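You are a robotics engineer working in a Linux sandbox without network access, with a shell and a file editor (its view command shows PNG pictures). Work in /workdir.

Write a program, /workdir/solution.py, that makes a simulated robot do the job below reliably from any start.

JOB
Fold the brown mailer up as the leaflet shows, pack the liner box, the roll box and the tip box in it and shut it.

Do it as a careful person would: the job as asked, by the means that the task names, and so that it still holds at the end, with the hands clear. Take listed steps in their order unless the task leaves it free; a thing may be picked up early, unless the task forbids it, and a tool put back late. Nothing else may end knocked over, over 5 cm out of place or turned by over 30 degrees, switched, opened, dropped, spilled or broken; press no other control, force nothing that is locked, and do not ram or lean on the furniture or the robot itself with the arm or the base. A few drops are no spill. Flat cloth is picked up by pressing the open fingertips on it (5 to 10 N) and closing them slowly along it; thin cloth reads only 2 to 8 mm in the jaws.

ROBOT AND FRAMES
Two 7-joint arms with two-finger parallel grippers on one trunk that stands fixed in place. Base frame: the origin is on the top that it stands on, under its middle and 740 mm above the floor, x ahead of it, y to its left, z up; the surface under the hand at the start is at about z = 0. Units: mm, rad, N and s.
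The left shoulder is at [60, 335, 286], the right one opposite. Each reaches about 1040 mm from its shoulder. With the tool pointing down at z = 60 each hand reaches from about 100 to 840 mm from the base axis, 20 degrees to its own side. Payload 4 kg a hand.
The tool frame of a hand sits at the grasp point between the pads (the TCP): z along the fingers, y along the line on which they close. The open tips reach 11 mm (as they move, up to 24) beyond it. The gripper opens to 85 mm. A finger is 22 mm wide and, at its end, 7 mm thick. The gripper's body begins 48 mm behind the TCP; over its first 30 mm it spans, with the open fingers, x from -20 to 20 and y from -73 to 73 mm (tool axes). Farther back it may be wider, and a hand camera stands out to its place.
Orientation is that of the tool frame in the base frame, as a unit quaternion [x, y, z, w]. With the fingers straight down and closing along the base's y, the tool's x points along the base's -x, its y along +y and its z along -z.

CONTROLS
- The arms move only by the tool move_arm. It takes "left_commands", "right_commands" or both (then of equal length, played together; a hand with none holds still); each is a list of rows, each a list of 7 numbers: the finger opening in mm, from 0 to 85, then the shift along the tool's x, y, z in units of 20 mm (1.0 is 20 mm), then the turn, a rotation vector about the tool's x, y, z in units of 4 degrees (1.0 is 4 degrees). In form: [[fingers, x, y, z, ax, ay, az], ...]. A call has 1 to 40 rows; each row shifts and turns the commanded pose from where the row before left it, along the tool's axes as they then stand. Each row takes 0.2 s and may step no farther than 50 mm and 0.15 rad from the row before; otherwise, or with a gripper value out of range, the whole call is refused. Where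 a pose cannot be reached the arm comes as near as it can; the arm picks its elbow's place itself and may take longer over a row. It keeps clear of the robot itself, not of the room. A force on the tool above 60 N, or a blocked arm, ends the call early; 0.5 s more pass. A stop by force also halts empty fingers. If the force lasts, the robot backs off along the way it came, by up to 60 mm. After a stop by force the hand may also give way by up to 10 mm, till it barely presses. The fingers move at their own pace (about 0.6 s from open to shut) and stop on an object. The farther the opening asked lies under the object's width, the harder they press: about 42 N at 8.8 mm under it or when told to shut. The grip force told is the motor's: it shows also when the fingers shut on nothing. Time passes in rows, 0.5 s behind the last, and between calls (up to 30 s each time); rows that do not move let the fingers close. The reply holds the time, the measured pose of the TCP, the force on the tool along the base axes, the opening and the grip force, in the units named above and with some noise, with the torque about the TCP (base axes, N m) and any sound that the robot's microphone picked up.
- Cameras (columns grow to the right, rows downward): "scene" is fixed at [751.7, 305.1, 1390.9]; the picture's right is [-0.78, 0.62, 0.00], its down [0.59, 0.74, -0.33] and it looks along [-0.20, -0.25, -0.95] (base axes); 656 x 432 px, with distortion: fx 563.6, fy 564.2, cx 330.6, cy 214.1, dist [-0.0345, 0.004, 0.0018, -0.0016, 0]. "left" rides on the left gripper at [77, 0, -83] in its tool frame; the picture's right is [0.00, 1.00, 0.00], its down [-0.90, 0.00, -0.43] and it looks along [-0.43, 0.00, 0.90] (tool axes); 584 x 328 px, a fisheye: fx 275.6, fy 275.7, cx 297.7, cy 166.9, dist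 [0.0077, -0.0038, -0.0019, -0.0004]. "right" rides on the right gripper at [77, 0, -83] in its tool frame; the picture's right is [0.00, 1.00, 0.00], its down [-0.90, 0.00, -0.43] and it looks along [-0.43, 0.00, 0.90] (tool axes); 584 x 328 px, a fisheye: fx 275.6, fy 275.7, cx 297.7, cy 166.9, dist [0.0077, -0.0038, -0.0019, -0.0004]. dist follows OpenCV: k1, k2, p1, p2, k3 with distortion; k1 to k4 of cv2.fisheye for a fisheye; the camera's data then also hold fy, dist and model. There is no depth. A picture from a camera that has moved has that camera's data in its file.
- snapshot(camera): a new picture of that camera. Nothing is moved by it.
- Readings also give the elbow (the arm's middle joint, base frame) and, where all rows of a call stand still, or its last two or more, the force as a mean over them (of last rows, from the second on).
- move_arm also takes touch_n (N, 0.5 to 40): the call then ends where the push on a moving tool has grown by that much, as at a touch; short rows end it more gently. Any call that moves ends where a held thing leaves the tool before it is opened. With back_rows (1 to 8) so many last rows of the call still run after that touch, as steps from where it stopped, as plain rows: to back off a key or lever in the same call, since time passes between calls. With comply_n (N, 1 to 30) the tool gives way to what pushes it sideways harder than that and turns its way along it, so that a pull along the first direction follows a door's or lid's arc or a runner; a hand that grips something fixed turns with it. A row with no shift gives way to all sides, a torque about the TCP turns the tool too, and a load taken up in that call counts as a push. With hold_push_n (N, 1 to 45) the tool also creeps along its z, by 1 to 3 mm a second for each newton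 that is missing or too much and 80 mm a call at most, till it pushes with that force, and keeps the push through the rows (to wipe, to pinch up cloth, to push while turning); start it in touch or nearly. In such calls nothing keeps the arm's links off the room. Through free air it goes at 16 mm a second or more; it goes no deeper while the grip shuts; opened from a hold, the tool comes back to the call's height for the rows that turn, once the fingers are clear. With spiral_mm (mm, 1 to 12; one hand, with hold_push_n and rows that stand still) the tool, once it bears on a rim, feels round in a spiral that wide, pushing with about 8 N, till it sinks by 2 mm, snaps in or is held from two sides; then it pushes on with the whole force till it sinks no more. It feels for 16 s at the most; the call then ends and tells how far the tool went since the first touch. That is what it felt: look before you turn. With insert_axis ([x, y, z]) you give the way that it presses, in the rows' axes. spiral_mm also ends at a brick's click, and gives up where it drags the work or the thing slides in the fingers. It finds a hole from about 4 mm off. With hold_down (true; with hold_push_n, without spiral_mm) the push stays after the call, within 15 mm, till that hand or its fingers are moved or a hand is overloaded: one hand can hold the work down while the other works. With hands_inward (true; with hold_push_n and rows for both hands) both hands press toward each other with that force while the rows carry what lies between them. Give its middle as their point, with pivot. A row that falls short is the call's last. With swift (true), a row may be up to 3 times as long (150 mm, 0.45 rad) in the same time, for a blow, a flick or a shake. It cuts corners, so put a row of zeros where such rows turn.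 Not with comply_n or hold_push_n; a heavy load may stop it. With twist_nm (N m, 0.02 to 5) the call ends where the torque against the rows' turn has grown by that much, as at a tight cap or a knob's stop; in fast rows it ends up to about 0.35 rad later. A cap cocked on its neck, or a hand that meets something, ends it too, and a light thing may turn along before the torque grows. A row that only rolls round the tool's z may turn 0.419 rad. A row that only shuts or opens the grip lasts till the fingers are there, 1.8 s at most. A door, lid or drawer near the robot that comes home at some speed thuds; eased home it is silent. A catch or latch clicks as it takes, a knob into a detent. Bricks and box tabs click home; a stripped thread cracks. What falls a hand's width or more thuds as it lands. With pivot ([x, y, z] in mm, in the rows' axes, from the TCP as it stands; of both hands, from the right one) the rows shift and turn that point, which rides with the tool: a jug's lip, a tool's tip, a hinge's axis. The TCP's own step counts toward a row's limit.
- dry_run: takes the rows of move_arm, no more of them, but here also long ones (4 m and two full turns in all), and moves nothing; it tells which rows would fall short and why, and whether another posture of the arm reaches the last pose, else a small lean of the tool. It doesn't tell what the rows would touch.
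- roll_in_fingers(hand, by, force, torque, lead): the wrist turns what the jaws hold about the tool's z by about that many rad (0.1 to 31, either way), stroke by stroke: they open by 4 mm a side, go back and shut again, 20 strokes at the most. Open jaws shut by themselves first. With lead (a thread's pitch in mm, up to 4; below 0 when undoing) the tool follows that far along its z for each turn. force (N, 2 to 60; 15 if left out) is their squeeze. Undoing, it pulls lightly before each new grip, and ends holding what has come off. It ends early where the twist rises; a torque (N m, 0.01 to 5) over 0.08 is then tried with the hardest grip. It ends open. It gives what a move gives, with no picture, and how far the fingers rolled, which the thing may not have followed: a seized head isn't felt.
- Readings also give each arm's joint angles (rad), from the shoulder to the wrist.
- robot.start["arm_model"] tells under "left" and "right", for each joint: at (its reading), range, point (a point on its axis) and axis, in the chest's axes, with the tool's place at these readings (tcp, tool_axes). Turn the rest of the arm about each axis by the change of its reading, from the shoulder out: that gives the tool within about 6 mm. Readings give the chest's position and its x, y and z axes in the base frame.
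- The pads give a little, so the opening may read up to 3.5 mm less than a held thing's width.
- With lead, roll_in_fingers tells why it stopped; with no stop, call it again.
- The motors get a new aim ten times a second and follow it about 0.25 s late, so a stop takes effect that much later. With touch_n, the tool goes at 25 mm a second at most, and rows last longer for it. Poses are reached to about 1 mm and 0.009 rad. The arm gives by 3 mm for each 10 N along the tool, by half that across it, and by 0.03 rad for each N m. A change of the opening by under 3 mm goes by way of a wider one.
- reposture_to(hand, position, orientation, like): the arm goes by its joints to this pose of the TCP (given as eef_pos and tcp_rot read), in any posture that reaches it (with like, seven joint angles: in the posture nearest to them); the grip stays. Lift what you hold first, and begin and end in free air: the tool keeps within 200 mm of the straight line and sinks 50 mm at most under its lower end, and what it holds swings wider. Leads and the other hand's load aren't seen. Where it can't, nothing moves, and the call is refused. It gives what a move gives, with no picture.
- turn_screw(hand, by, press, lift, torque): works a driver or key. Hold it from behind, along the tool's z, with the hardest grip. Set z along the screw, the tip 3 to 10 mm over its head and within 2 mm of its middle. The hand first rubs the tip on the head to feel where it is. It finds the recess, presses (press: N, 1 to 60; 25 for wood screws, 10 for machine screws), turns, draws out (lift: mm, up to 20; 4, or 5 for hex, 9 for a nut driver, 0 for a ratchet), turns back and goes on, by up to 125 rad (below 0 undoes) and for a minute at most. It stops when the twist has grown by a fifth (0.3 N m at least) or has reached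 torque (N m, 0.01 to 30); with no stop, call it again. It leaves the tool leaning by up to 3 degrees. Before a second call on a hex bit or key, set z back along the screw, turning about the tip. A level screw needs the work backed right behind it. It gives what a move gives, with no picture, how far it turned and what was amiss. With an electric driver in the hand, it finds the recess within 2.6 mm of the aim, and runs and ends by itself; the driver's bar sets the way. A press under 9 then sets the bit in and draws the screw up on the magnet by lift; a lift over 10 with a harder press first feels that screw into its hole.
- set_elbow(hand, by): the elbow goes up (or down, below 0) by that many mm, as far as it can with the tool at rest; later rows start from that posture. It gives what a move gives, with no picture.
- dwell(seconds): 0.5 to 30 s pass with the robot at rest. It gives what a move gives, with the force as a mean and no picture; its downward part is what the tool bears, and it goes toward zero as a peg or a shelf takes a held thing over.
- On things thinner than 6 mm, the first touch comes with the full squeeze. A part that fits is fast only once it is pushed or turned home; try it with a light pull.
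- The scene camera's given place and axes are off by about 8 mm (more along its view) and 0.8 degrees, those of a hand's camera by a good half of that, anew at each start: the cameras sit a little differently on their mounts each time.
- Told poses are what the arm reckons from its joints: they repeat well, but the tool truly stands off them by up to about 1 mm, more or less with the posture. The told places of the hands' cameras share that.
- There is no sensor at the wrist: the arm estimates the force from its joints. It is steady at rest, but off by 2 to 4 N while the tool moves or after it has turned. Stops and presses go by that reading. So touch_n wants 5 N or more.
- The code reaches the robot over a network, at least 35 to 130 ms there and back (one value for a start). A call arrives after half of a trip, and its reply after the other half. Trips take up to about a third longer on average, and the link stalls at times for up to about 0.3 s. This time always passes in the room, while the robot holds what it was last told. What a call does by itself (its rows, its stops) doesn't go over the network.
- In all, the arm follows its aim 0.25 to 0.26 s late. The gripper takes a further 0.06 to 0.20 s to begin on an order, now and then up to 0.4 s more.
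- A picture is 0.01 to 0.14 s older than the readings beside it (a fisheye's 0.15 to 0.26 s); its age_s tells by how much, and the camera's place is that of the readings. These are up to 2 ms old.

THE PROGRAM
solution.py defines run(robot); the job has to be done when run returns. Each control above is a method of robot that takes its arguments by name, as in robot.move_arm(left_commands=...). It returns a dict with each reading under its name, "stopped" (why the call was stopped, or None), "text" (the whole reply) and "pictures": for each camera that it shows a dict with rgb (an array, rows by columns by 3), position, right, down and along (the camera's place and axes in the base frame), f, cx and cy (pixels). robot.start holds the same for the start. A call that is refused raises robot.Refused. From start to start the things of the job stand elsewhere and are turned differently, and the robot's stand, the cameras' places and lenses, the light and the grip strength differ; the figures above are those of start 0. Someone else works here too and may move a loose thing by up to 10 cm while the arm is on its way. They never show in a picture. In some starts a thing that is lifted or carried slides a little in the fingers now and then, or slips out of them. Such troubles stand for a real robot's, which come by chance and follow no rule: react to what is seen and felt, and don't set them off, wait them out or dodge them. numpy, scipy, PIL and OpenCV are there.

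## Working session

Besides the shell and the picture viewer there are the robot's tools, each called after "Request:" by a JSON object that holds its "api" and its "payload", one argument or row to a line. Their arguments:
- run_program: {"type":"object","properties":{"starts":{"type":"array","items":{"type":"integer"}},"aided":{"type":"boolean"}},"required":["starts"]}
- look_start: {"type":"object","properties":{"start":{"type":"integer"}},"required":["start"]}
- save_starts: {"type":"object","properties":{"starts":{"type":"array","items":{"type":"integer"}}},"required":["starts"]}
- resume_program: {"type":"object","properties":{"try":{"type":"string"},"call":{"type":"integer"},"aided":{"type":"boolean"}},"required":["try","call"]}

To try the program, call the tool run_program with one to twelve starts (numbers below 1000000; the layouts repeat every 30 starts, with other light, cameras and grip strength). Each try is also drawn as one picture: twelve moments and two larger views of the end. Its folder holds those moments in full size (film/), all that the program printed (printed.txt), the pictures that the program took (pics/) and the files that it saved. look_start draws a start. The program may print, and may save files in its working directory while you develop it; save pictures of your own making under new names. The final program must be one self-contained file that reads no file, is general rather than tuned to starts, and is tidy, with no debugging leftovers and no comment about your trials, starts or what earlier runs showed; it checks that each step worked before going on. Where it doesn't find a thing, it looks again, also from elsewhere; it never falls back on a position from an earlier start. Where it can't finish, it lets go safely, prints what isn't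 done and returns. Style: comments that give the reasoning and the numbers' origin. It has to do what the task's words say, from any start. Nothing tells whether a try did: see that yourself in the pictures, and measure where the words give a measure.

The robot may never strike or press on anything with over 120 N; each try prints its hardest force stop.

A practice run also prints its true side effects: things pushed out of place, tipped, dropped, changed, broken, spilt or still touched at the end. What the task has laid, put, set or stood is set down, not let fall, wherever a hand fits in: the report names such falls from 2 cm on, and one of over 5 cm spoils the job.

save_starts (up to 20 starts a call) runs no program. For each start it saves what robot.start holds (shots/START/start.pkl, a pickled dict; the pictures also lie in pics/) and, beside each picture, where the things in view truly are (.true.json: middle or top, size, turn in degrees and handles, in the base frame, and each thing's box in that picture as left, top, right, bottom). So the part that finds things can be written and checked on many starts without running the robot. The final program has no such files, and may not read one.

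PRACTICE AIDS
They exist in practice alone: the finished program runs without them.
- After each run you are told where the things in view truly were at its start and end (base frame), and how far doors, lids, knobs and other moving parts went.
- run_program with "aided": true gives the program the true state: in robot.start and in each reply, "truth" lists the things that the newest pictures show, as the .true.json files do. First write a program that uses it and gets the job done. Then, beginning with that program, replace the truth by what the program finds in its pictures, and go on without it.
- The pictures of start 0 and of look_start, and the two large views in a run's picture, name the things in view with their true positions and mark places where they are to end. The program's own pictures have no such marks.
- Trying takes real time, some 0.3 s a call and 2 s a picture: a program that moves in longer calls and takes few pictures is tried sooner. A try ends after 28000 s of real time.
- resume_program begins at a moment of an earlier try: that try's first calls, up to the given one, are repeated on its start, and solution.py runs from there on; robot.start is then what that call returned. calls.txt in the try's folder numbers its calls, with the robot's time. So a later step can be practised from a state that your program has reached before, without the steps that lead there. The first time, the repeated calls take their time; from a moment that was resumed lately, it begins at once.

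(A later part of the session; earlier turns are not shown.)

```bash
cd /workdir && cat src/1_*.py src/2_*.py src/4_*.py
```

```text
"""Fold the brown mailer, pack the three small boxes in it and shut it.

The blank is first slid round until its lid points away from the robot, so
that each hand has one side of it to itself.  The folds then follow the
leaflet: front and back wall, ears, side walls, (packing,) wings and tuck
flap, lid.  The hand cameras locate the mailer and check it after every step.

Lengths are mm and angles degrees.  The mailer's frame has its origin on the
table under the middle of the base panel, X along the base's length and Y
toward the lid.  `side` is +1 for the +X side, which the right hand serves,
and -1 for the other.
"""
import itertools
import re
from typing import NamedTuple

import cv2
import numpy as np
from scipy.optimize import least_squares
from scipy.spatial.transform import Rotation

HANDS = ('left', 'right')
HAND = {1: 'right', -1: 'left'}
OTHER = {'left': 'right', 'right': 'left'}
SHOULDER = {'left': np.array([60., 335., 286.]), 'right': np.array([60., -335., 286.])}


class Trouble(Exception):
    """A step went wrong in a way that looking again and repeating it may mend."""


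class GiveUp(Exception):
    """The job cannot be finished."""


# ------------------------------------------------------------------ geometry

def vec(*numbers):
    return np.array(numbers, float)


def sind(angle):
    return np.sin(np.radians(angle))


def cosd(angle):
    return np.cos(np.radians(angle))


def heading(v):
    return np.degrees(np.arctan2(v[1], v[0]))


def wrap(angle, period=360):
    return (angle + period / 2) % period - period / 2


def norm(v):
    return np.linalg.norm(v, axis=-1)


def turn(axis, angle):
    """Rotation matrix about a unit axis."""
    return Rotation.from_rotvec(vec(*axis) * np.radians(angle)).as_matrix()


class Pose(NamedTuple):
    """The TCP's place, the tool's axes (as columns) and the finger opening."""
    p: np.ndarray
    R: np.ndarray
    gap: float

    def shifted(self, *by):
        return Pose(self.p + vec(*by), self.R, self.gap)

    def raised(self, z):
        return self.shifted(0, 0, max(0, z - self.p[2]))

    def opened(self, gap):
        return Pose(self.p, self.R, gap)

    @property
    def tip(self):
        return self.p + self.R[:, 2] * tip_length(self.gap)


class Frame:
    """A place on the table with a heading."""

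    def __init__(self, x=0., y=0., yaw=0.):
        self.origin, self.yaw, self.R = vec(x, y, 0), yaw, turn((0, 0, 1), yaw)

    def out(self, thing):
        """Points or a pose, from this frame into the base frame."""
        if isinstance(thing, Pose):
            return Pose(self.out(thing.p), self.R @ thing.R, thing.gap)
        return np.asarray(thing) @ self.R.T + self.origin

    def into(self, thing):
        """Points or a pose, from the base frame into this one."""
        if isinstance(thing, Pose):
            return Pose(self.into(thing.p), self.R.T @ thing.R, thing.gap)
        return (np.asarray(thing) - self.origin) @ self.R

    def moved(self, dx, dy, dyaw=0.):
        return Frame(self.origin[0] + dx, self.origin[1] + dy, self.yaw + dyaw)


BASE = Frame()


def tip_length(gap):
    """How far the fingertips reach beyond the TCP: they swing forward as they shut."""
    return float(np.interp(gap, (0, 10, 20, 30, 40, 50, 60, 70, 80, 85),
                           (24.2, 24.1, 23.6, 22.8, 21.7, 20.1, 18.1, 15.6, 12.5, 10.8)))


def tilted(rotvec, azimuth):
    """Tool axes: fingers down, camera toward `azimuth`, then tipped by `rotvec`."""
    c, s = cosd(azimuth), sind(azimuth)
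    return Rotation.from_rotvec(rotvec).as_matrix() @ np.array([[c, s, 0], [s, -c, 0], [0, 0, -1]])


def tipping(up):
    """The rotation vector that takes the vertical into the direction `up`."""
    axis = np.cross((0, 0, 1), up)
    return axis / max(norm(axis), 1e-9) * np.arctan2(norm(axis), up[2])


def lean(to_x, to_y, azimuth):
    """Tool axes of a hand whose body leans by these angles toward +x and +y."""
    return tilted(tipping(vec(np.tan(np.radians(to_x)), np.tan(np.radians(to_y)), 1)), azimuth)


def upright(azimuth):
    return lean(0, 0, azimuth)


def tip_at(point, R, gap=0, offset=(0, 0, 0)):
    """The pose that puts the fingertips' middle, plus `offset` in tool axes, at `point`."""
    return Pose(vec(*point) - R @ (vec(0, 0, tip_length(gap)) + offset), R, gap)


# The shut fingers end in a block of 22 x 14 that widens to 24 within 5 mm.
TIP_CORNERS = np.array([(x, y, z) for x in (-11, 11) for y, z in ((7, 0), (-7, 0), (12, -5), (-12, -5))], float)


def tip_against(point, normal, R):
    """The pose in which the shut fingertips just touch the plane through `point`, on its `normal` side."""
    return tip_at(point - normal * (TIP_CORNERS @ R.T @ normal).min(), R)


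def tip_over(x, y, z, R):
    """The pose with the shut fingertips over (x, y) and their lowest corner at height z."""
    return tip_against(vec(x, y, z), vec(0, 0, 1), R)


# -------------------------------------------------------------- the things

# Length and width of the small boxes; all are BOX_HEIGHT high.
BOXES = {'roll box': (85, 44), 'tip box': (75, 46), 'liner box': (110, 40)}
BOX_HEIGHT = 16

# The blank's measures, taken from top views of it.  The card is 3 thick and
# its creases act as hinges in its middle plane.
HALF_CARD = 1.5
HALF_LENGTH, HALF_WIDTH = 98.3, 59
WALL = 71
RIM = WALL + HALF_CARD
LID_LENGTH = 114.5


class Panel(NamedTuple):
    """A stiff part of the blank: the panel it hangs on, its crease and its outline when flat."""
    parent: object
    crease: tuple
    axis: tuple
    outline: list


def rectangle(x0, x1, y0, y1):
    return [(x0, y0), (x1, y0), (x1, y1), (x0, y1)]


def make_panels():
    panels = {
        'base': Panel(None, (0, 0), (1, 0), rectangle(-98.3, 98.3, -59, 59)),
        'front': Panel('base', (0, -59), (-1, 0), rectangle(-96.5, 96.5, -130, -59)),
        'back': Panel('base', (0, 59), (1, 0), rectangle(-96.5, 96.5, 59, 130)),
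        'lid': Panel('back', (0, 130), (1, 0), rectangle(-87, 87, 130, 244.5)),
        'tuck': Panel('lid', (0, 244.5), (1, 0), [(-83, 244.5), (83, 244.5), (83, 292), (77, 303), (66, 309),
                                                 (-66, 309), (-77, 303), (-83, 292)]),
    }
    ear = [(95, 62.6), (150, 62.6), (150, 112), (125, 126), (95, 129)]
    for side in HAND:
        for name, parent, crease, outline in (
                ('front ear', 'front', 95, [(x, -y) for x, y in ear]),
                ('back ear', 'back', 95, ear),
                ('wing', 'lid', 87, [(87, 133), (100, 135), (125, 150), (150, 182), (150, 217), (87, 238)]),
                ('outer wall', 'base', 98.3, rectangle(98.3, 169.3, -60, 60)),
                ('wall top', ('outer wall', side), 169.3, rectangle(169.3, 176, -57, 57)),
                ('inner wall', ('wall top', side), 176, [(176, -57), (246.5, -53), (246.5, 53), (176, 57)])):
            panels[name, side] = Panel(parent, (side * crease, 0), (0, -side), [(side * x, y) for x, y in outline])
    return panels


def outline_points(outline, spacing):
    corners = np.array(outline, float)
    return np.vstack([np.linspace(a, b, int(np.ceil(norm(b - a) / spacing)), endpoint=False)
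                      for a, b in zip(corners, np.roll(corners, -1, axis=0))])


PANELS = make_panels()
EDGES = {name: outline_points(panel.outline, 7) for name, panel in PANELS.items()}
EDGE_OWNER = np.repeat(np.arange(len(EDGES)), [len(points) for points in EDGES.values()])
EDGE_STARTS = np.flatnonzero(np.diff(EDGE_OWNER)) + 1


def folded_edges(frame, angles):
    """Points round every panel in the base frame, on its lower and on its upper face: (2, n, 3)."""
    placed, faces = {None: (np.eye(3), np.zeros(3))}, []
    for name, panel in PANELS.items():
        R, shift = placed[panel.parent]
        if angles.get(name):
            fold, crease = turn((*panel.axis, 0), angles[name]), vec(*panel.crease, HALF_CARD)
            R, shift = R @ fold, R @ (crease - fold @ crease) + shift
        placed[name] = R, shift
        lower = EDGES[name] @ R[:, :2].T + shift
        faces.append(np.stack([lower, lower + 2 * HALF_CARD * R[:, 2]]))
    return frame.out(np.concatenate(faces, axis=1))


def box_corners(name, frame, margin=(0, 0)):
    """The eight corners of a small box, whose frame lies under its middle; the first four are its foot."""
    x, y = vec(*BOXES[name]) / 2 + margin
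    return frame.out([(*corner, z) for z in (0, BOX_HEIGHT) for corner in rectangle(-x, x, -y, y)])


class Plan:
    """A raster over the table top, for top views and for finding free room."""
    CELL, X0, Y0, SHAPE = 5, -200, -850, (250, 300)

    @classmethod
    def cells(cls, points):
        return (np.asarray(points)[..., 1::-1] - (cls.Y0, cls.X0)) / cls.CELL

    @classmethod
    def points(cls):
        x, y = np.indices(cls.SHAPE) * cls.CELL
        return np.stack([x + cls.X0, y + cls.Y0, 0 * x], axis=-1).astype(float)

    @classmethod
    def cover(cls, outlines):
        covered = np.zeros(cls.SHAPE, np.uint8)
        for outline in outlines:
            cv2.fillPoly(covered, [np.round(cls.cells(outline)).astype(np.int32)], 1)
        return covered

    @classmethod
    def stamp(cls, outlines, radius):
        """Outlines that lie round the origin, as a kernel for filtering a raster."""
        row, column = -cls.X0 // cls.CELL + radius, -cls.Y0 // cls.CELL
        covered = cls.cover([np.asarray(outline) + (radius * cls.CELL, 0, 0) for outline in outlines])
        return covered[row - radius:row + radius + 1, column - radius:column + radius + 1]


def flat_outlines(frame):
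    return [frame.out([(x, y, 0) for x, y in panel.outline]) for panel in PANELS.values()]


def disc(radius):
    return cv2.getStructuringElement(cv2.MORPH_ELLIPSE, (2 * radius + 1, 2 * radius + 1))


# -------------------------------------------------------------------- moving

# The last joint stops where the camera points back at the arm's own elbow, so
# each hand turns only within the full circle that begins at this azimuth.
AZIMUTH_FROM = {'right': -130, 'left': -230}
# By the arm model, the wrist lies 310 behind the TCP and keeps 243 to 735 from the shoulder.
WRIST = 310
REACH = (260, 718)


def attitude(R, hand):
    """Base-frame tool axes as (tipping, azimuth), the azimuth within that wrist's own circle."""
    tip = tipping(-R[:, 2])
    azimuth = heading(Rotation.from_rotvec(-tip).apply(R[:, 0]))
    return tip, (azimuth - AZIMUTH_FROM[hand]) % 360 + AZIMUTH_FROM[hand]


def wrist_turn(pose, hand):
    """About how far the last joint is from the middle of its range at this base-frame pose."""
    return abs(attitude(pose.R, hand)[1] - heading(pose.p - SHOULDER[hand]))


def within_wrist(hand, point, azimuth):
    """The azimuth nearest to this one that leaves the last joint (175 either way) some room at that place."""
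    middle = heading(point - SHOULDER[hand]) + (15 if hand == 'right' else -15)
    return float(np.clip(azimuth, middle - 155, middle + 155))


def posture(model, chest, hand, pose):
    """Joint angles for a base-frame pose, by the arm's model, with the elbow up and swung 17 degrees outward."""
    side = 1 if hand == 'right' else -1

    def misses(joints):
        R, shift, places = np.eye(3), chest, []
        for angle, at, point, axis in zip(joints, model['at'], np.array(model['point']), np.array(model['axis'])):
            places.append(R @ point + shift)
            step = turn(axis / norm(axis), np.degrees(angle - at))
            R, shift = R @ step, R @ (point - step @ point) + shift
        elbow, wrist = places[3] - SHOULDER[hand], places[5] - SHOULDER[hand]
        outward = turn((0, 0, 1), heading(wrist))[:, 1] * -side
        return [*(R @ model['tcp'] + shift - pose.p) / 300,
                *Rotation.from_matrix(pose.R.T @ R @ np.transpose(model['tool_axes'])).as_rotvec(),
                elbow @ outward / norm(np.cross(elbow, wrist / norm(wrist))) - sind(17)]

    toward = np.radians(heading(pose.p - SHOULDER[hand]))
    last = side * (np.radians(attitude(pose.R, hand)[1]) - toward) - .3
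    return least_squares(misses, [side * toward - .5, .5, -.7, 1.6, .25, 1.2, last], max_nfev=20).x.tolist()


def reaching(hand, point, azimuth, gap=0):
    """The base-frame pose with the tips at `point`, leaning no more than the arm needs, and that lean."""
    outward = vec(*point) - SHOULDER[hand]
    across = turn((0, 0, 1), heading(outward))[:, 1]
    for angle in sorted(range(-30, 31), key=abs):
        pose = tip_at(point, turn(across, angle) @ upright(azimuth), gap)
        if REACH[0] < norm(pose.p - WRIST * pose.R[:, 2] - SHOULDER[hand]) < REACH[1]:
            break
    return pose, abs(angle)


def rows_between(a, b, count):
    """`count` equal move_arm rows that lead from one pose to the other."""
    rotvec = Rotation.from_matrix(a.R.T @ b.R).as_rotvec() / count
    rows, R = [], a.R
    for i in range(1, count + 1):
        gap = np.clip(a.gap + (b.gap - a.gap) * i / count, 0, 85)
        rows.append([float(n) for n in (gap, *(R.T @ (b.p - a.p) / count / 20), *(np.degrees(rotvec) / 4))])
        R = R @ Rotation.from_rotvec(rotvec).as_matrix()
    return rows


class Arms:
    """Moves the hands through poses given in the working frame, `self.frame`."""

    def __init__(self, robot):
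        self.robot, self.reply, self.frame = robot, robot.start, BASE
        self.aim = {hand: self.measured(hand, self.gap(hand)) for hand in HANDS}
        self.held = {}
        self.pressing = set()
        self.clicks = 0

    def gap(self, hand):
        return float(np.clip(self.reply[hand + '_finger_gap'], 0, 85))

    def measured(self, hand, gap):
        R = Rotation.from_quat(self.reply[hand + '_tcp_rot']).as_matrix()
        return Pose(vec(*self.reply[hand + '_eef_pos']), R, gap)

    def rebase(self, hand):
        """Rows are relative: take up the measured pose wherever the robot has changed its own aim."""
        self.aim[hand] = self.measured(hand, self.aim[hand].gap)

    def pose(self, hand):
        return self.frame.into(self.aim[hand])

    def tip(self, hand):
        return self.frame.into(self.measured(hand, self.gap(hand))).tip

    def call(self, control, **arguments):
        try:
            reply = getattr(self.robot, control)(**arguments)
        except self.robot.Refused as refusal:
            raise Trouble(f'{control} was refused: {refusal}')
        if control != 'snapshot':
            self.reply = reply
        self.clicks += reply['text'].count('click')
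        return reply

    def view(self, camera):
        return View(camera, self.call('snapshot', camera=camera)['pictures'][camera])

    def wait(self, seconds):
        self.call('dwell', seconds=seconds)

    def move(self, paths, step=40, **options):
        """Play {hand: poses} together, at most `step` mm a row.  Tells whether a touch ended it."""
        length = max(map(len, paths.values()))
        goals = [{hand: self.frame.out(path[min(i, len(path) - 1)]) for hand, path in paths.items()}
                 for i in range(length)]
        for _ in range(6):
            rows, owner, aim = {hand: [] for hand in paths}, [], self.aim
            for i, goal in enumerate(goals):
                count = max(1, *(int(np.ceil(max(norm(goal[hand].p - aim[hand].p) / step,
                                                 Rotation.from_matrix(aim[hand].R.T @ goal[hand].R).magnitude() / .135)))
                                 for hand in paths))
                for hand in paths:
                    rows[hand] += rows_between(aim[hand], goal[hand], count)
                owner, aim = owner + [i] * count, goal
            self.aim.update(aim)
            row = self.play(rows, options)
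            if row is None or 'touch_n' in options and 'as much as was asked' in self.reply['text']:
                return row is not None
            if 'held thing' not in self.reply['text']:
                raise Trouble(self.reply['stopped'])
            # The grip's watch also fires when card merely slides off the fingers: go on from there.
            goals = goals[owner[row]:]
        raise Trouble('the move was stopped again and again')

    def play(self, rows, options):
        """Send rows, 40 to a call.  Gives the index of the row at which the robot stopped, if it did."""
        total = len(next(iter(rows.values())))
        for first in range(0, total, 40):
            reply = self.call('move_arm', **{hand + '_commands': part[first:first + 40] for hand, part in rows.items()},
                              **options)
            short = [float(mm) for mm in re.findall(r'short by ([\d.]+) mm', reply['text'])]
            lost = [hand for hand, width in self.held.items() if self.gap(hand) < width - 4.5]
            if reply['stopped'] or max(short, default=0) > 3 or lost:
                for hand in HANDS:
                    self.rebase(hand)
                if lost:
                    self.held.clear()
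                    raise Trouble('the box slipped out of the fingers')
                if not reply['stopped']:
                    raise Trouble('a pose was out of reach')
                row = re.search(r'stopped in row (\d+)', reply['text'])
                return min(first + int(row.group(1)) - 1, total - 1) if row else first
        return None

    def go(self, hand, *poses, step=40, **options):
        return self.move({hand: poses}, step, **options)

    def can_reach(self, paths):
        """Whether the robot says that it can follow {hand: poses}, which also keeps it clear of itself."""
        rows = {}
        for hand, path in paths.items():
            poses = [self.aim[hand], *map(self.frame.out, path)]
            poses += poses[-1:] * (max(map(len, paths.values())) - len(path))
            rows[hand + '_commands'] = [rows_between(a, b, 1)[0] for a, b in zip(poses, poses[1:])]
        try:
            return 'every row is in reach' in self.robot.dry_run(**rows)['text']
        except self.robot.Refused:
            return False

    def between(self, hand, a, b):
        """Poses from a on to b, the wrist turning the way round that its last joint allows."""
        (tip_a, from_a), (tip_b, to_b) = (attitude(self.frame.R @ pose.R, hand) for pose in (a, b))
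        return [Pose(a.p + (b.p - a.p) * u, self.frame.R.T @ tilted(tip_a + (tip_b - tip_a) * u, from_a + (to_b - from_a) * u),
                     a.gap + (b.gap - a.gap) * u)
                for u in np.linspace(0, 1, 2 + int(abs(to_b - from_a) // 45))[1:]]

    def swing(self, hand, azimuth):
        """Turn the hand on the spot, by the joints, as near to that base-frame azimuth as the wrist gets here.

        Turned by rows, the arm shares the turn among all joints, and the elbow drifts into their limits.
        """
        now, start = self.aim[hand], self.robot.start
        pose = Pose(now.p, upright(within_wrist(hand, now.p, attitude(upright(azimuth), hand)[1])), now.gap)
        try:
            self.call('reposture_to', hand=hand, position=pose.p.tolist(),
                      orientation=Rotation.from_matrix(pose.R).as_quat().tolist(),
                      like=posture(start['arm_model'][hand], vec(*start['chest position']), hand, pose))
        except Trouble:
            return
        self.aim[hand] = pose
        if self.reply['stopped']:
            self.rebase(hand)
            raise Trouble(self.reply['stopped'])

    def face(self, poses, height):
        """Get ready to travel to these poses: rise to `height` and make any large turn there."""
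        for hand, pose in poses.items():
            azimuth = attitude(self.frame.R @ pose.R, hand)[1]
            if abs(azimuth - attitude(self.aim[hand].R, hand)[1]) > 60:
                if self.aim[hand].p[2] < height:
                    self.go(hand, self.pose(hand).raised(height))
                self.swing(hand, azimuth)

    def route(self, poses, height):
        """Ways for one or both hands to their poses, with the TCP at `height` or more in between, as {hand: poses}.

        The robot does not keep its hands apart, so each first moves out to its
        own side, there goes forward or back, and only then comes in.
        """
        legs = {}
        for hand, pose in poses.items():
            start, end = self.aim[hand].raised(height), self.frame.out(pose).raised(height)
            y = (max if hand == 'left' else min)(start.p[1], end.p[1])
            a, b = (self.frame.into(at.shifted(0, y - at.p[1], 0)) for at in (start, end))
            legs[hand] = [self.frame.into(start), a], self.between(hand, a, b), [pose.raised(height), pose]
        longest = max(len(across) for _, across, _ in legs.values())
        return {hand: out + across + across[-1:] * (longest - len(across)) + back for hand, (out, across, back) in legs.items()}

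    def travel(self, poses, height):
        self.face(poses, height)
        self.move(self.route(poses, height))

    def unwind(self):
        """Lift both hands and turn their cameras forward; a wrist may start at either end of its range."""
        paths = {}
        for side, hand in HAND.items():
            pose = self.pose(hand).raised(330)
            forearm = heading(pose.p - WRIST * pose.R[:, 2] - self.reply[hand + '_elbow'])
            rough = forearm + side * np.degrees(self.reply[hand + '_joint angles'][6])
            azimuth = rough + wrap(attitude(pose.R, hand)[1] - rough)
            paths[hand] = [pose] + [Pose(pose.p, upright(a), 0) for a in np.linspace(azimuth, 0, 5)[1:]]
        self.move(paths)

    def feel(self, hand, *by, newtons=6):
        """Move slowly by that much or until the tool touches something.  Tells whether it did."""
        return self.go(hand, self.pose(hand).shifted(*by), step=3, touch_n=newtons)

    def press(self, hand, newtons, direction=(0, 0, -1)):
        """Push, and keep pushing while the other hand works."""
        pose = self.pose(hand)
        self.pressing.add(hand)
        self.go(hand, *[pose] * 8, hold_push_n=newtons, hold_down=True,
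                insert_axis=[float(n) for n in pose.R.T @ direction])
        self.rebase(hand)
        if -vec(*self.reply[hand + '_contact_force']) @ self.frame.R @ direction < newtons / 2:
            raise Trouble('found nothing to press on')

    def let_go(self, hand, gap=None):
        """End a push, by opening or else by lifting.  The robot's aim lay deeper than the tool stood."""
        pose = self.pose(hand)
        if gap:
            self.go(hand, *[pose.opened(gap)] * 3)
        else:
            self.go(hand, pose.shifted(0, 0, 18))
        self.pressing.discard(hand)
        self.rebase(hand)
```

```bash
cd /workdir && cat src/5_*.py src/6_*.py
```

```text
# ------------------------------------------------------- looking and sliding

# Here both arms reach every fold, and the base stays on the shallowest table.
WORKPLACE = Frame(335, 0, -90)
# Middle of the smallest circle round the blank: turned about it, the blank sweeps the least room.
PIVOT = vec(0, 52, 0)
# Pairs of opposite inside corners of the outline, each with the way out of it.
# Two shut fingertips that stand in such a pair cage the blank.
CAGES = (((124, 134.5, 1, 0), (-124, 134.5, -1, 0)),
         ((161.5, -68.5, .7, -.7), (-161.5, 68.5, -.7, .7)),
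         ((161.5, 68.5, .7, .7), (-161.5, -68.5, -.7, -.7)))
# Where fingertips stand on the table beside the blank to lift its walls.
FINGER_ROOM = (rectangle(240, 280, -30, 20), rectangle(-280, -240, -30, 20), rectangle(-50, -10, -160, -125))
# Middle of the two hands (x, y) and their cameras' azimuth.  The first three
# cover the table and show each camera the blank from opposite sides.
LOOKOUTS = ((325, 0, 180), (480, 0, 0), (260, 0, 0), (450, -200, 150), (330, 150, 30), (300, -250, 30))


class Bench:
    """Knows where the mailer and the boxes are, and looks for them."""

    def __init__(self, robot):
        self.arms, self.mailer = Arms(robot), Mailer()
        self.boxes = {}
        self.footholds = []

    def look_from(self, x, y, azimuth, hands=HANDS):
        """Pictures from 400 above the table; the tips clear the upright lid (251) and the leaflet (265)."""
        arms = self.arms
        arms.frame = BASE
        azimuths = {hand: attitude(arms.aim[hand].R, hand)[1] for hand in hands}
        # A leaning hand straightens as it rises, or its wrist would be overbent.
        arms.move({hand: [arms.aim[hand]._replace(R=upright(azimuths[hand])).raised(314)] for hand in hands})
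        places = {hand: vec(x, y - side * 140, 290) for side, hand in HAND.items() if hand in hands}
        arms.move(arms.route({hand: tip_at(place, upright(within_wrist(hand, place, azimuths[hand])))
                              for hand, place in places.items()}, 314))
        for hand in hands:
            arms.swing(hand, azimuth if hand == 'right' else -azimuth)
        return [arms.view(hand) for hand in hands]

    def survey(self, names, blank=False):
        """Find these boxes, and the flat blank if asked, looking from more and more places."""
        views = []
        for number, lookout in enumerate(LOOKOUTS):
            views += self.look_from(*lookout)
            if number < 2:
                continue
            if blank:
                self.mailer.frame = find_blank(views)
                if self.mailer.frame is None or self.mailer.fit(views, calibrate=True) < .7:
                    continue
            found = {name: self.agreed_box(name, views) for name in names}
            if None not in found.values():
                self.boxes.update(found)
                return
            if number == 2:
                views.append(self.arms.view('scene'))
        raise GiveUp('could not find all of: ' + ', '.join(['the mailer'] * blank + list(names)))

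    def locate(self, names):
        missing = [name for name in names if name not in self.boxes]
        if missing:
            self.survey(missing)

    def agreed_box(self, name, views):
        """The box's frame, if two views agree on it: the leaflet's drawings and things on the floor shift between views."""
        seen = [(misfit, frame, i) for i, view in enumerate(views)
                for misfit, frame in find_box(name, view, self.mailer.mounts[view.camera])]
        for misfit, frame, i in sorted(seen, key=lambda candidate: candidate[0]):
            if misfit < 6 and any(j != i and other_misfit < 12 and norm(other.origin - frame.origin) < 20
                                  for other_misfit, other, j in seen):
                return frame
        return None

    def watch(self, folds=None, hands=HANDS):
        """Locate the mailer and measure its folds.

        `folds` gives, for those just worked on, the angle that is expected and
        the range to try.  Leaves the working frame on the mailer.
        """
        mailer, folds = self.mailer, folds or {}
        mailer.angles.update({name: angles[0] for name, angles in folds.items()})
        before = mailer.frame, dict(mailer.angles)
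        free = [name for name in PANELS if name in folds or mailer.angles[name] and name not in mailer.fixed]
        views = []
        for lookout in LOOKOUTS[:2]:
            views += self.look_from(*lookout, hands)
            for anew in (False, True):
                mailer.frame, mailer.angles = before[0], dict(before[1])
                if anew:
                    mailer.search(views)
                    if not any(mailer.angles.values()):
                        mailer.frame = find_blank(views) or mailer.frame
                for name in [*folds] * 2:
                    mailer.scan(views, name, *folds[name][1:])
                if mailer.fit(views, free) > .6:
                    self.arms.frame = mailer.frame
                    return views
        raise GiveUp('the mailer is not where it was, or not in the shape that it should have')


def slide_path(frame, direction):
    """Frames that take the blank to the workplace: straight to the turning place, then round in that direction."""
    angle = wrap(WORKPLACE.yaw - frame.yaw)
    if abs(angle) > 60:
        angle = direction * (direction * angle % 360)
    start, end = frame.out(PIVOT), WORKPLACE.out(PIVOT)
    steps = [(point, frame.yaw) for point in np.linspace(start, end, 2 + int(norm(end - start) / 16))]
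    steps += [(end, yaw) for yaw in frame.yaw + np.linspace(0, angle, 2 + int(abs(angle) / 5))[1:]]
    return [Frame(*(point - turn((0, 0, 1), yaw) @ PIVOT)[:2], yaw) for point, yaw in steps]


def swept_room(path):
    """The table that the blank and the fingertips need on that path, with 15 to spare except where it sets out."""
    outlines = [outline for frame in path[min(2, len(path) - 1):] for outline in flat_outlines(frame)]
    outlines += [WORKPLACE.out([(x, y, 0) for x, y in room]) for room in FINGER_ROOM]
    return cv2.dilate(Plan.cover(outlines), disc(3)) | Plan.cover(flat_outlines(path[0]) + flat_outlines(path[1]))


def cage_pose(hand, frame, corner, flip, out=0, z=-1.8):
    """A fingertip in that corner of the blank, or `out` mm out of it, and the hand's lean.

    It is aimed 1.8 below the table top, since it climbs onto the card unless it
    bears on the table a little.  The camera points inward unless flipped.
    """
    x, y, out_x, out_y = corner
    point = frame.out((x + out * out_x, y + out * out_y, z))
    pose, angle = reaching(hand, point, frame.yaw + 180 * ((x > 0) != flip))
    return tip_over(*point, pose.R), angle


def cage_strokes(path, boxes):
    """Ways to cage the blank as (frames of the path that it serves for, {hand: (corner, flip)}), best first."""
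    strokes = []
    for rank, corners in enumerate(CAGES):
        for pair, flips in itertools.product((corners, corners[::-1]), itertools.product((False, True), repeat=2)):
            grips, count, worst = dict(zip(HANDS, zip(pair, flips))), 0, 0
            tips = [cage_pose(hand, path[0], *grips[hand], out=18)[0].tip for hand in HANDS]
            if any(np.all(np.abs(frame.into(tip)[:2]) < vec(*BOXES[name]) / 2 + 18)
                   for tip in tips for name, frame in boxes.items()):
                continue
            for frame in path:
                poses, leans = zip(*(cage_pose(hand, frame, *grips[hand]) for hand in HANDS))
                crossed = poses[0].p[1] < poses[1].p[1] - 25
                if crossed or max(leans) > 9 or any(wrist_turn(pose, hand) > 160 or norm(pose.p[:2]) < 140
                                                    for hand, pose in zip(HANDS, poses)):
                    break
                count, worst = count + 1, max(worst, *leans)
            if count > 1:
                merit = count + 20 * (count == len(path)) - worst - 6 * (rank > 0) - 2 * sum(flips)
                strokes.append((merit, path[:count], grips))
    return [stroke[1:] for stroke in sorted(strokes, key=lambda stroke: -stroke[0])]


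def slide_blank(bench, path):
    """One stroke along the path, as far as one cage serves."""
    arms = bench.arms
    arms.frame = BASE
    for frames, grips in cage_strokes(path, bench.boxes):
        def poses(frame, *places):
            return {hand: [cage_pose(hand, frame, *grips[hand], out, z)[0] for out, z in places] for hand in HANDS}

        start = {hand: path[0] for hand, path in poses(frames[0], (18, 10)).items()}
        stroke = {hand: [cage_pose(hand, frame, *grips[hand])[0] for frame in frames] for hand in HANDS}
        arms.face(start, 200)
        if arms.can_reach({hand: way + stroke[hand][::4] for hand, way in arms.route(start, 200).items()}):
            break
    else:
        raise GiveUp('the blank lies where the hands cannot cage it')
    arms.travel(start, 200)
    arms.move(poses(frames[0], (18, .3), (0, .3), (0, -1.8)), step=8)
    arms.move(stroke)
    bench.mailer.frame = frames[-1]
    arms.move(poses(frames[-1], (2, .3), (10, .3), (10, 40)), step=15)


# ---------------------------------------------------------- handling the boxes

# Tip heights: boxes are carried just clear of each other, so that one that
# slips out falls flat and not far; only over the mailer's rim (74) higher.
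CARRY, OVER_RIM, HOVER = 40, 102, 115
# Where each box goes in the mailer: x, y, the height it stands at, the camera's
# azimuth and the hand's lean away from the nearer side wall.  The floor
# (180 x 115) has no room for all three plus the fingers, so the liner box lies across the others.
PLACES = {'roll box': (-33, 2, 3, -90, 8), 'tip box': (33, 2, 3, -90, -8), 'liner box': (0, -8, 19, 0, 0)}


def way_out(bench, point):
    """Places from `point` to free room before or beside the mailer, clear of its lid and wings and the robot's mast."""
    frame = bench.mailer.frame if bench.mailer.fixed else WORKPLACE
    x, y, z = frame.into(point)
    if abs(x) < 200 and y < -90:
        stops = [(x / 2, -150)]
    elif y < 50 or z > 280 or not bench.mailer.fixed:
        stops = [(np.clip(x, -245, 245), -60)]
    else:
        stops = [(np.sign(x) * 250, min(y, 250)), (np.sign(x) * 245, -60)]
    return [frame.out((*stop, 0)) for stop in ((x, y), *stops)]


def way_to(bench, hand, point, azimuth, gap):
    """Base-frame poses that take a hand, empty or with a box, to above `point`; it turns in free room."""
    arms = bench.arms
    now = arms.aim[hand]

    def height(place):
        if hand not in arms.held:
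            return HOVER
        x, y, _ = bench.mailer.frame.into(place)
        near = np.interp(max(abs(x) - 165, -y - 125), (0, 25), (1, 0)) * bool(bench.mailer.fixed)
        return CARRY + near * (OVER_RIM - CARRY)

    def leg(stops, azimuth):
        places = [place for a, b in zip(stops, stops[1:]) for place in np.linspace(a, b, 2 + int(norm(b - a) / 36))[1:]]
        return [reaching(hand, (*place[:2], height(place)), azimuth, gap)[0] for place in [stops[0], *places]]

    out, back = way_out(bench, now.tip), way_out(bench, point)[::-1]
    first, second = leg(out, attitude(now.R, hand)[1]), leg([out[-1], *back], azimuth)
    first = [pose.raised(now.p[2]) for pose in first]
    return first + arms.between(hand, first[-1], second[0]) + second[1:]


def choose_grip(frame, hands):
    """Hands and camera azimuths that take a box across its width; first those with least lean and most room for the camera."""
    obstacles = [BASE.origin, *SHOULDER.values()]
    choices = []
    for hand, azimuth in itertools.product(hands, (frame.yaw, frame.yaw + 180)):
        pose, angle = reaching(hand, frame.origin, azimuth)
        camera = frame.origin + 80 * pose.R[:, 0]
        room = min(norm((camera - obstacle)[:2]) for obstacle in obstacles)
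        inward = -pose.R[1, 0] * np.sign(frame.origin[1]) * (frame.origin[0] > 300)
        cost = (2 * angle + 3 * (hand == 'left') + max(0, 150 - room) / 8 + 3 * inward
                + max(0, wrist_turn(pose, hand) - 135))
        choices.append((cost, hand, azimuth))
    return [choice[1:] for choice in sorted(choices)]


def step_aside(bench, hand):
    """Take the idle arm out to its own side, where its upper arm stands upright and leaves the table free."""
    arms = bench.arms
    pose = tip_at((145, np.sign(SHOULDER[hand][1]) * 650, 330), upright(0))
    if norm(arms.aim[hand].p - pose.p) > 20:
        corner = tip_at((400, SHOULDER[hand][1] * 1.2, 330), upright(0))
        arms.travel({hand: corner}, 314)
        arms.go(hand, pose)


def hover_over(bench, name, hands):
    """Bring an open hand above the box and look at it from there.  Gives the hand and its azimuth."""
    arms, opening = bench.arms, BOXES[name][1] + 26
    for _ in range(4):
        bench.locate([name])
        arms.frame, expected = BASE, bench.boxes[name]
        for hand, azimuth in choose_grip(expected, hands):
            step_aside(bench, OTHER[hand])
            down = reaching(hand, (*expected.origin[:2], 8), azimuth, opening)[0]
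            if arms.tip(hand)[2] > 280:
                arms.face({hand: down}, 0)
            way = way_to(bench, hand, expected.origin, azimuth, opening)
            if norm((arms.tip(hand) - expected.origin)[:2]) < 130 and arms.tip(hand)[2] < 150:
                way = arms.between(hand, arms.pose(hand), way[-1])
            if arms.can_reach({hand: way[::-2][::-1] + [down]}):
                break
        else:
            raise GiveUp(f'neither hand can reach the {name}')
        arms.go(hand, *way, way[-1])
        seen = [candidate for candidate in find_box(name, arms.view(hand), bench.mailer.mounts[hand])
                if norm(candidate[1].origin - expected.origin) < 160]
        if not seen:
            del bench.boxes[name]
            continue
        misfit, bench.boxes[name] = min(seen, key=lambda candidate: candidate[0])
        found = bench.boxes[name]
        if misfit < 2.5 and norm(found.origin - expected.origin) < 25 and abs(wrap(found.yaw - expected.yaw, 180)) < 15:
            return hand, azimuth + wrap(found.yaw - azimuth, 180)
    raise Trouble(f'got no clear view of the {name}')


def grip_height(name):
    """How high above a box's foot the tips take it; higher on the liner box, as they end over the other two."""
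    return 8 if name == 'liner box' else 4


def pick(bench, name, hands=HANDS):
    """Take a box across its width.  Gives the hand."""
    arms, width = bench.arms, BOXES[name][1]
    hand, azimuth = hover_over(bench, name, hands)
    # From here until it is set down again, nothing is sure about the box's place.
    x, y, _ = bench.boxes.pop(name).origin
    R = reaching(hand, (x, y, 8), azimuth)[0].R
    # A leaning hand stays higher by as much as its lower finger dips.
    grip = tip_at((x, y, max(grip_height(name), 2.5 + 30 * abs(R[2, 1]) + 11 * abs(R[2, 0]))), R, width)
    arms.go(hand, grip.opened(width + 26).shifted(0, 0, 18))
    if arms.go(hand, grip.opened(width + 26), step=5, touch_n=10):
        raise Trouble(f'a finger came down on the {name}')
    # 6 mm under the width squeezes with some 22 N: ample, and the carton keeps its shape.
    arms.go(hand, *[grip.opened(width - 6)] * 4)
    if not width - 4 < arms.gap(hand) < width + 4:
        raise Trouble(f'missed the {name}')
    arms.held[hand] = width
    arms.go(hand, arms.pose(hand).shifted(0, 0, 30), step=15)
    return hand


def set_down(bench, hand, pose, play):
    """Lower the box to where `pose` would have it, till it touches, and open the fingers by `play`."""
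    arms = bench.arms
    arms.go(hand, pose.shifted(0, 0, 14), step=15)
    arms.feel(hand, 0, 0, -19, newtons=5)
    width = arms.held.pop(hand)
    arms.go(hand, *[arms.pose(hand).opened(width + play)] * 3)


def parking_place(bench, name, taken):
    """A hand that reaches the box, and the nearest free place for it that is surely on the table and within that hand's reach."""
    points, origin = Plan.points(), bench.boxes[name].origin
    free = Plan.cover([cv2.convexHull(np.float32([point[:2] for point in bench.footholds]))[:, 0]]) & (1 - taken)
    others = Plan.cover([box_corners(other, frame, (8, 26))[:4] for other, frame in bench.boxes.items() if other != name])
    reach = {hand: norm(points[..., :2] - SHOULDER[hand][:2]) for hand in HANDS}
    # The hand needs this much room from the mast and from the arms' own columns.
    roomy = (points[..., 0] > 30) & (norm(points) > 150) & (np.minimum(*reach.values()) > 135)
    choices = []
    for yaw in range(0, 180, 15):
        body, with_fingers = (Plan.stamp([box_corners(name, Frame(yaw=yaw), margin)[:4]], 16) for margin in ((3, 3), (3, 8)))
        fits = roomy & (cv2.erode(free, body) > 0) & (cv2.dilate(others, with_fingers) == 0)
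        for hand in HANDS:
            tilt = reaching(hand, origin, 0)[1]
            cost = np.where(fits & (REACH[0] < reach[hand]) & (reach[hand] < REACH[1] - 20), norm(points - origin), np.inf)
            if tilt < 16 and np.isfinite(cost.min()):
                choices.append((cost.min() + 25 * tilt, hand, Frame(*points.reshape(-1, 3)[cost.argmin(), :2], yaw)))
    if not choices:
        raise GiveUp(f'there is no free place for the {name}')
    return min(choices, key=lambda choice: choice[0])[1:]


def park(bench, name, taken):
    """Move a box out of the room that the blank will sweep."""
    arms, width = bench.arms, BOXES[name][1]
    hand, place = parking_place(bench, name, taken)
    pick(bench, name, (hand,))
    azimuth = choose_grip(place, (hand,))[0][1]
    arms.go(hand, *way_to(bench, hand, place.origin, azimuth, width - 6))
    pose = tip_at(place.out((0, 0, grip_height(name))), upright(azimuth), width)
    set_down(bench, hand, pose.opened(width - 6), 14)
    arms.go(hand, arms.pose(hand).shifted(0, 0, HOVER))
    bench.boxes[name] = place


def pack(bench, name):
    """Put a box in its place in the mailer."""
    arms, width = bench.arms, BOXES[name][1]
    hand = pick(bench, name)
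    x, y, z, azimuth, tilt = PLACES[name]
    if azimuth == 0 and hand == 'left':
        azimuth = 180
    frame = bench.mailer.frame
    arms.go(hand, *way_to(bench, hand, frame.out((x, -60, 0)), frame.yaw + azimuth, width - 6))
    arms.frame = frame
    pose = tip_at((x, y, z + grip_height(name)), lean(tilt, 0, azimuth), width).opened(width - 6)
    arms.go(hand, pose.raised(OVER_RIM + 12), step=20)
    set_down(bench, hand, pose, 6)
    out = arms.pose(hand).shifted(*(-90 * pose.R[:, 2]))
    arms.go(hand, out, out.shifted(0, -30, 25), step=20)
```

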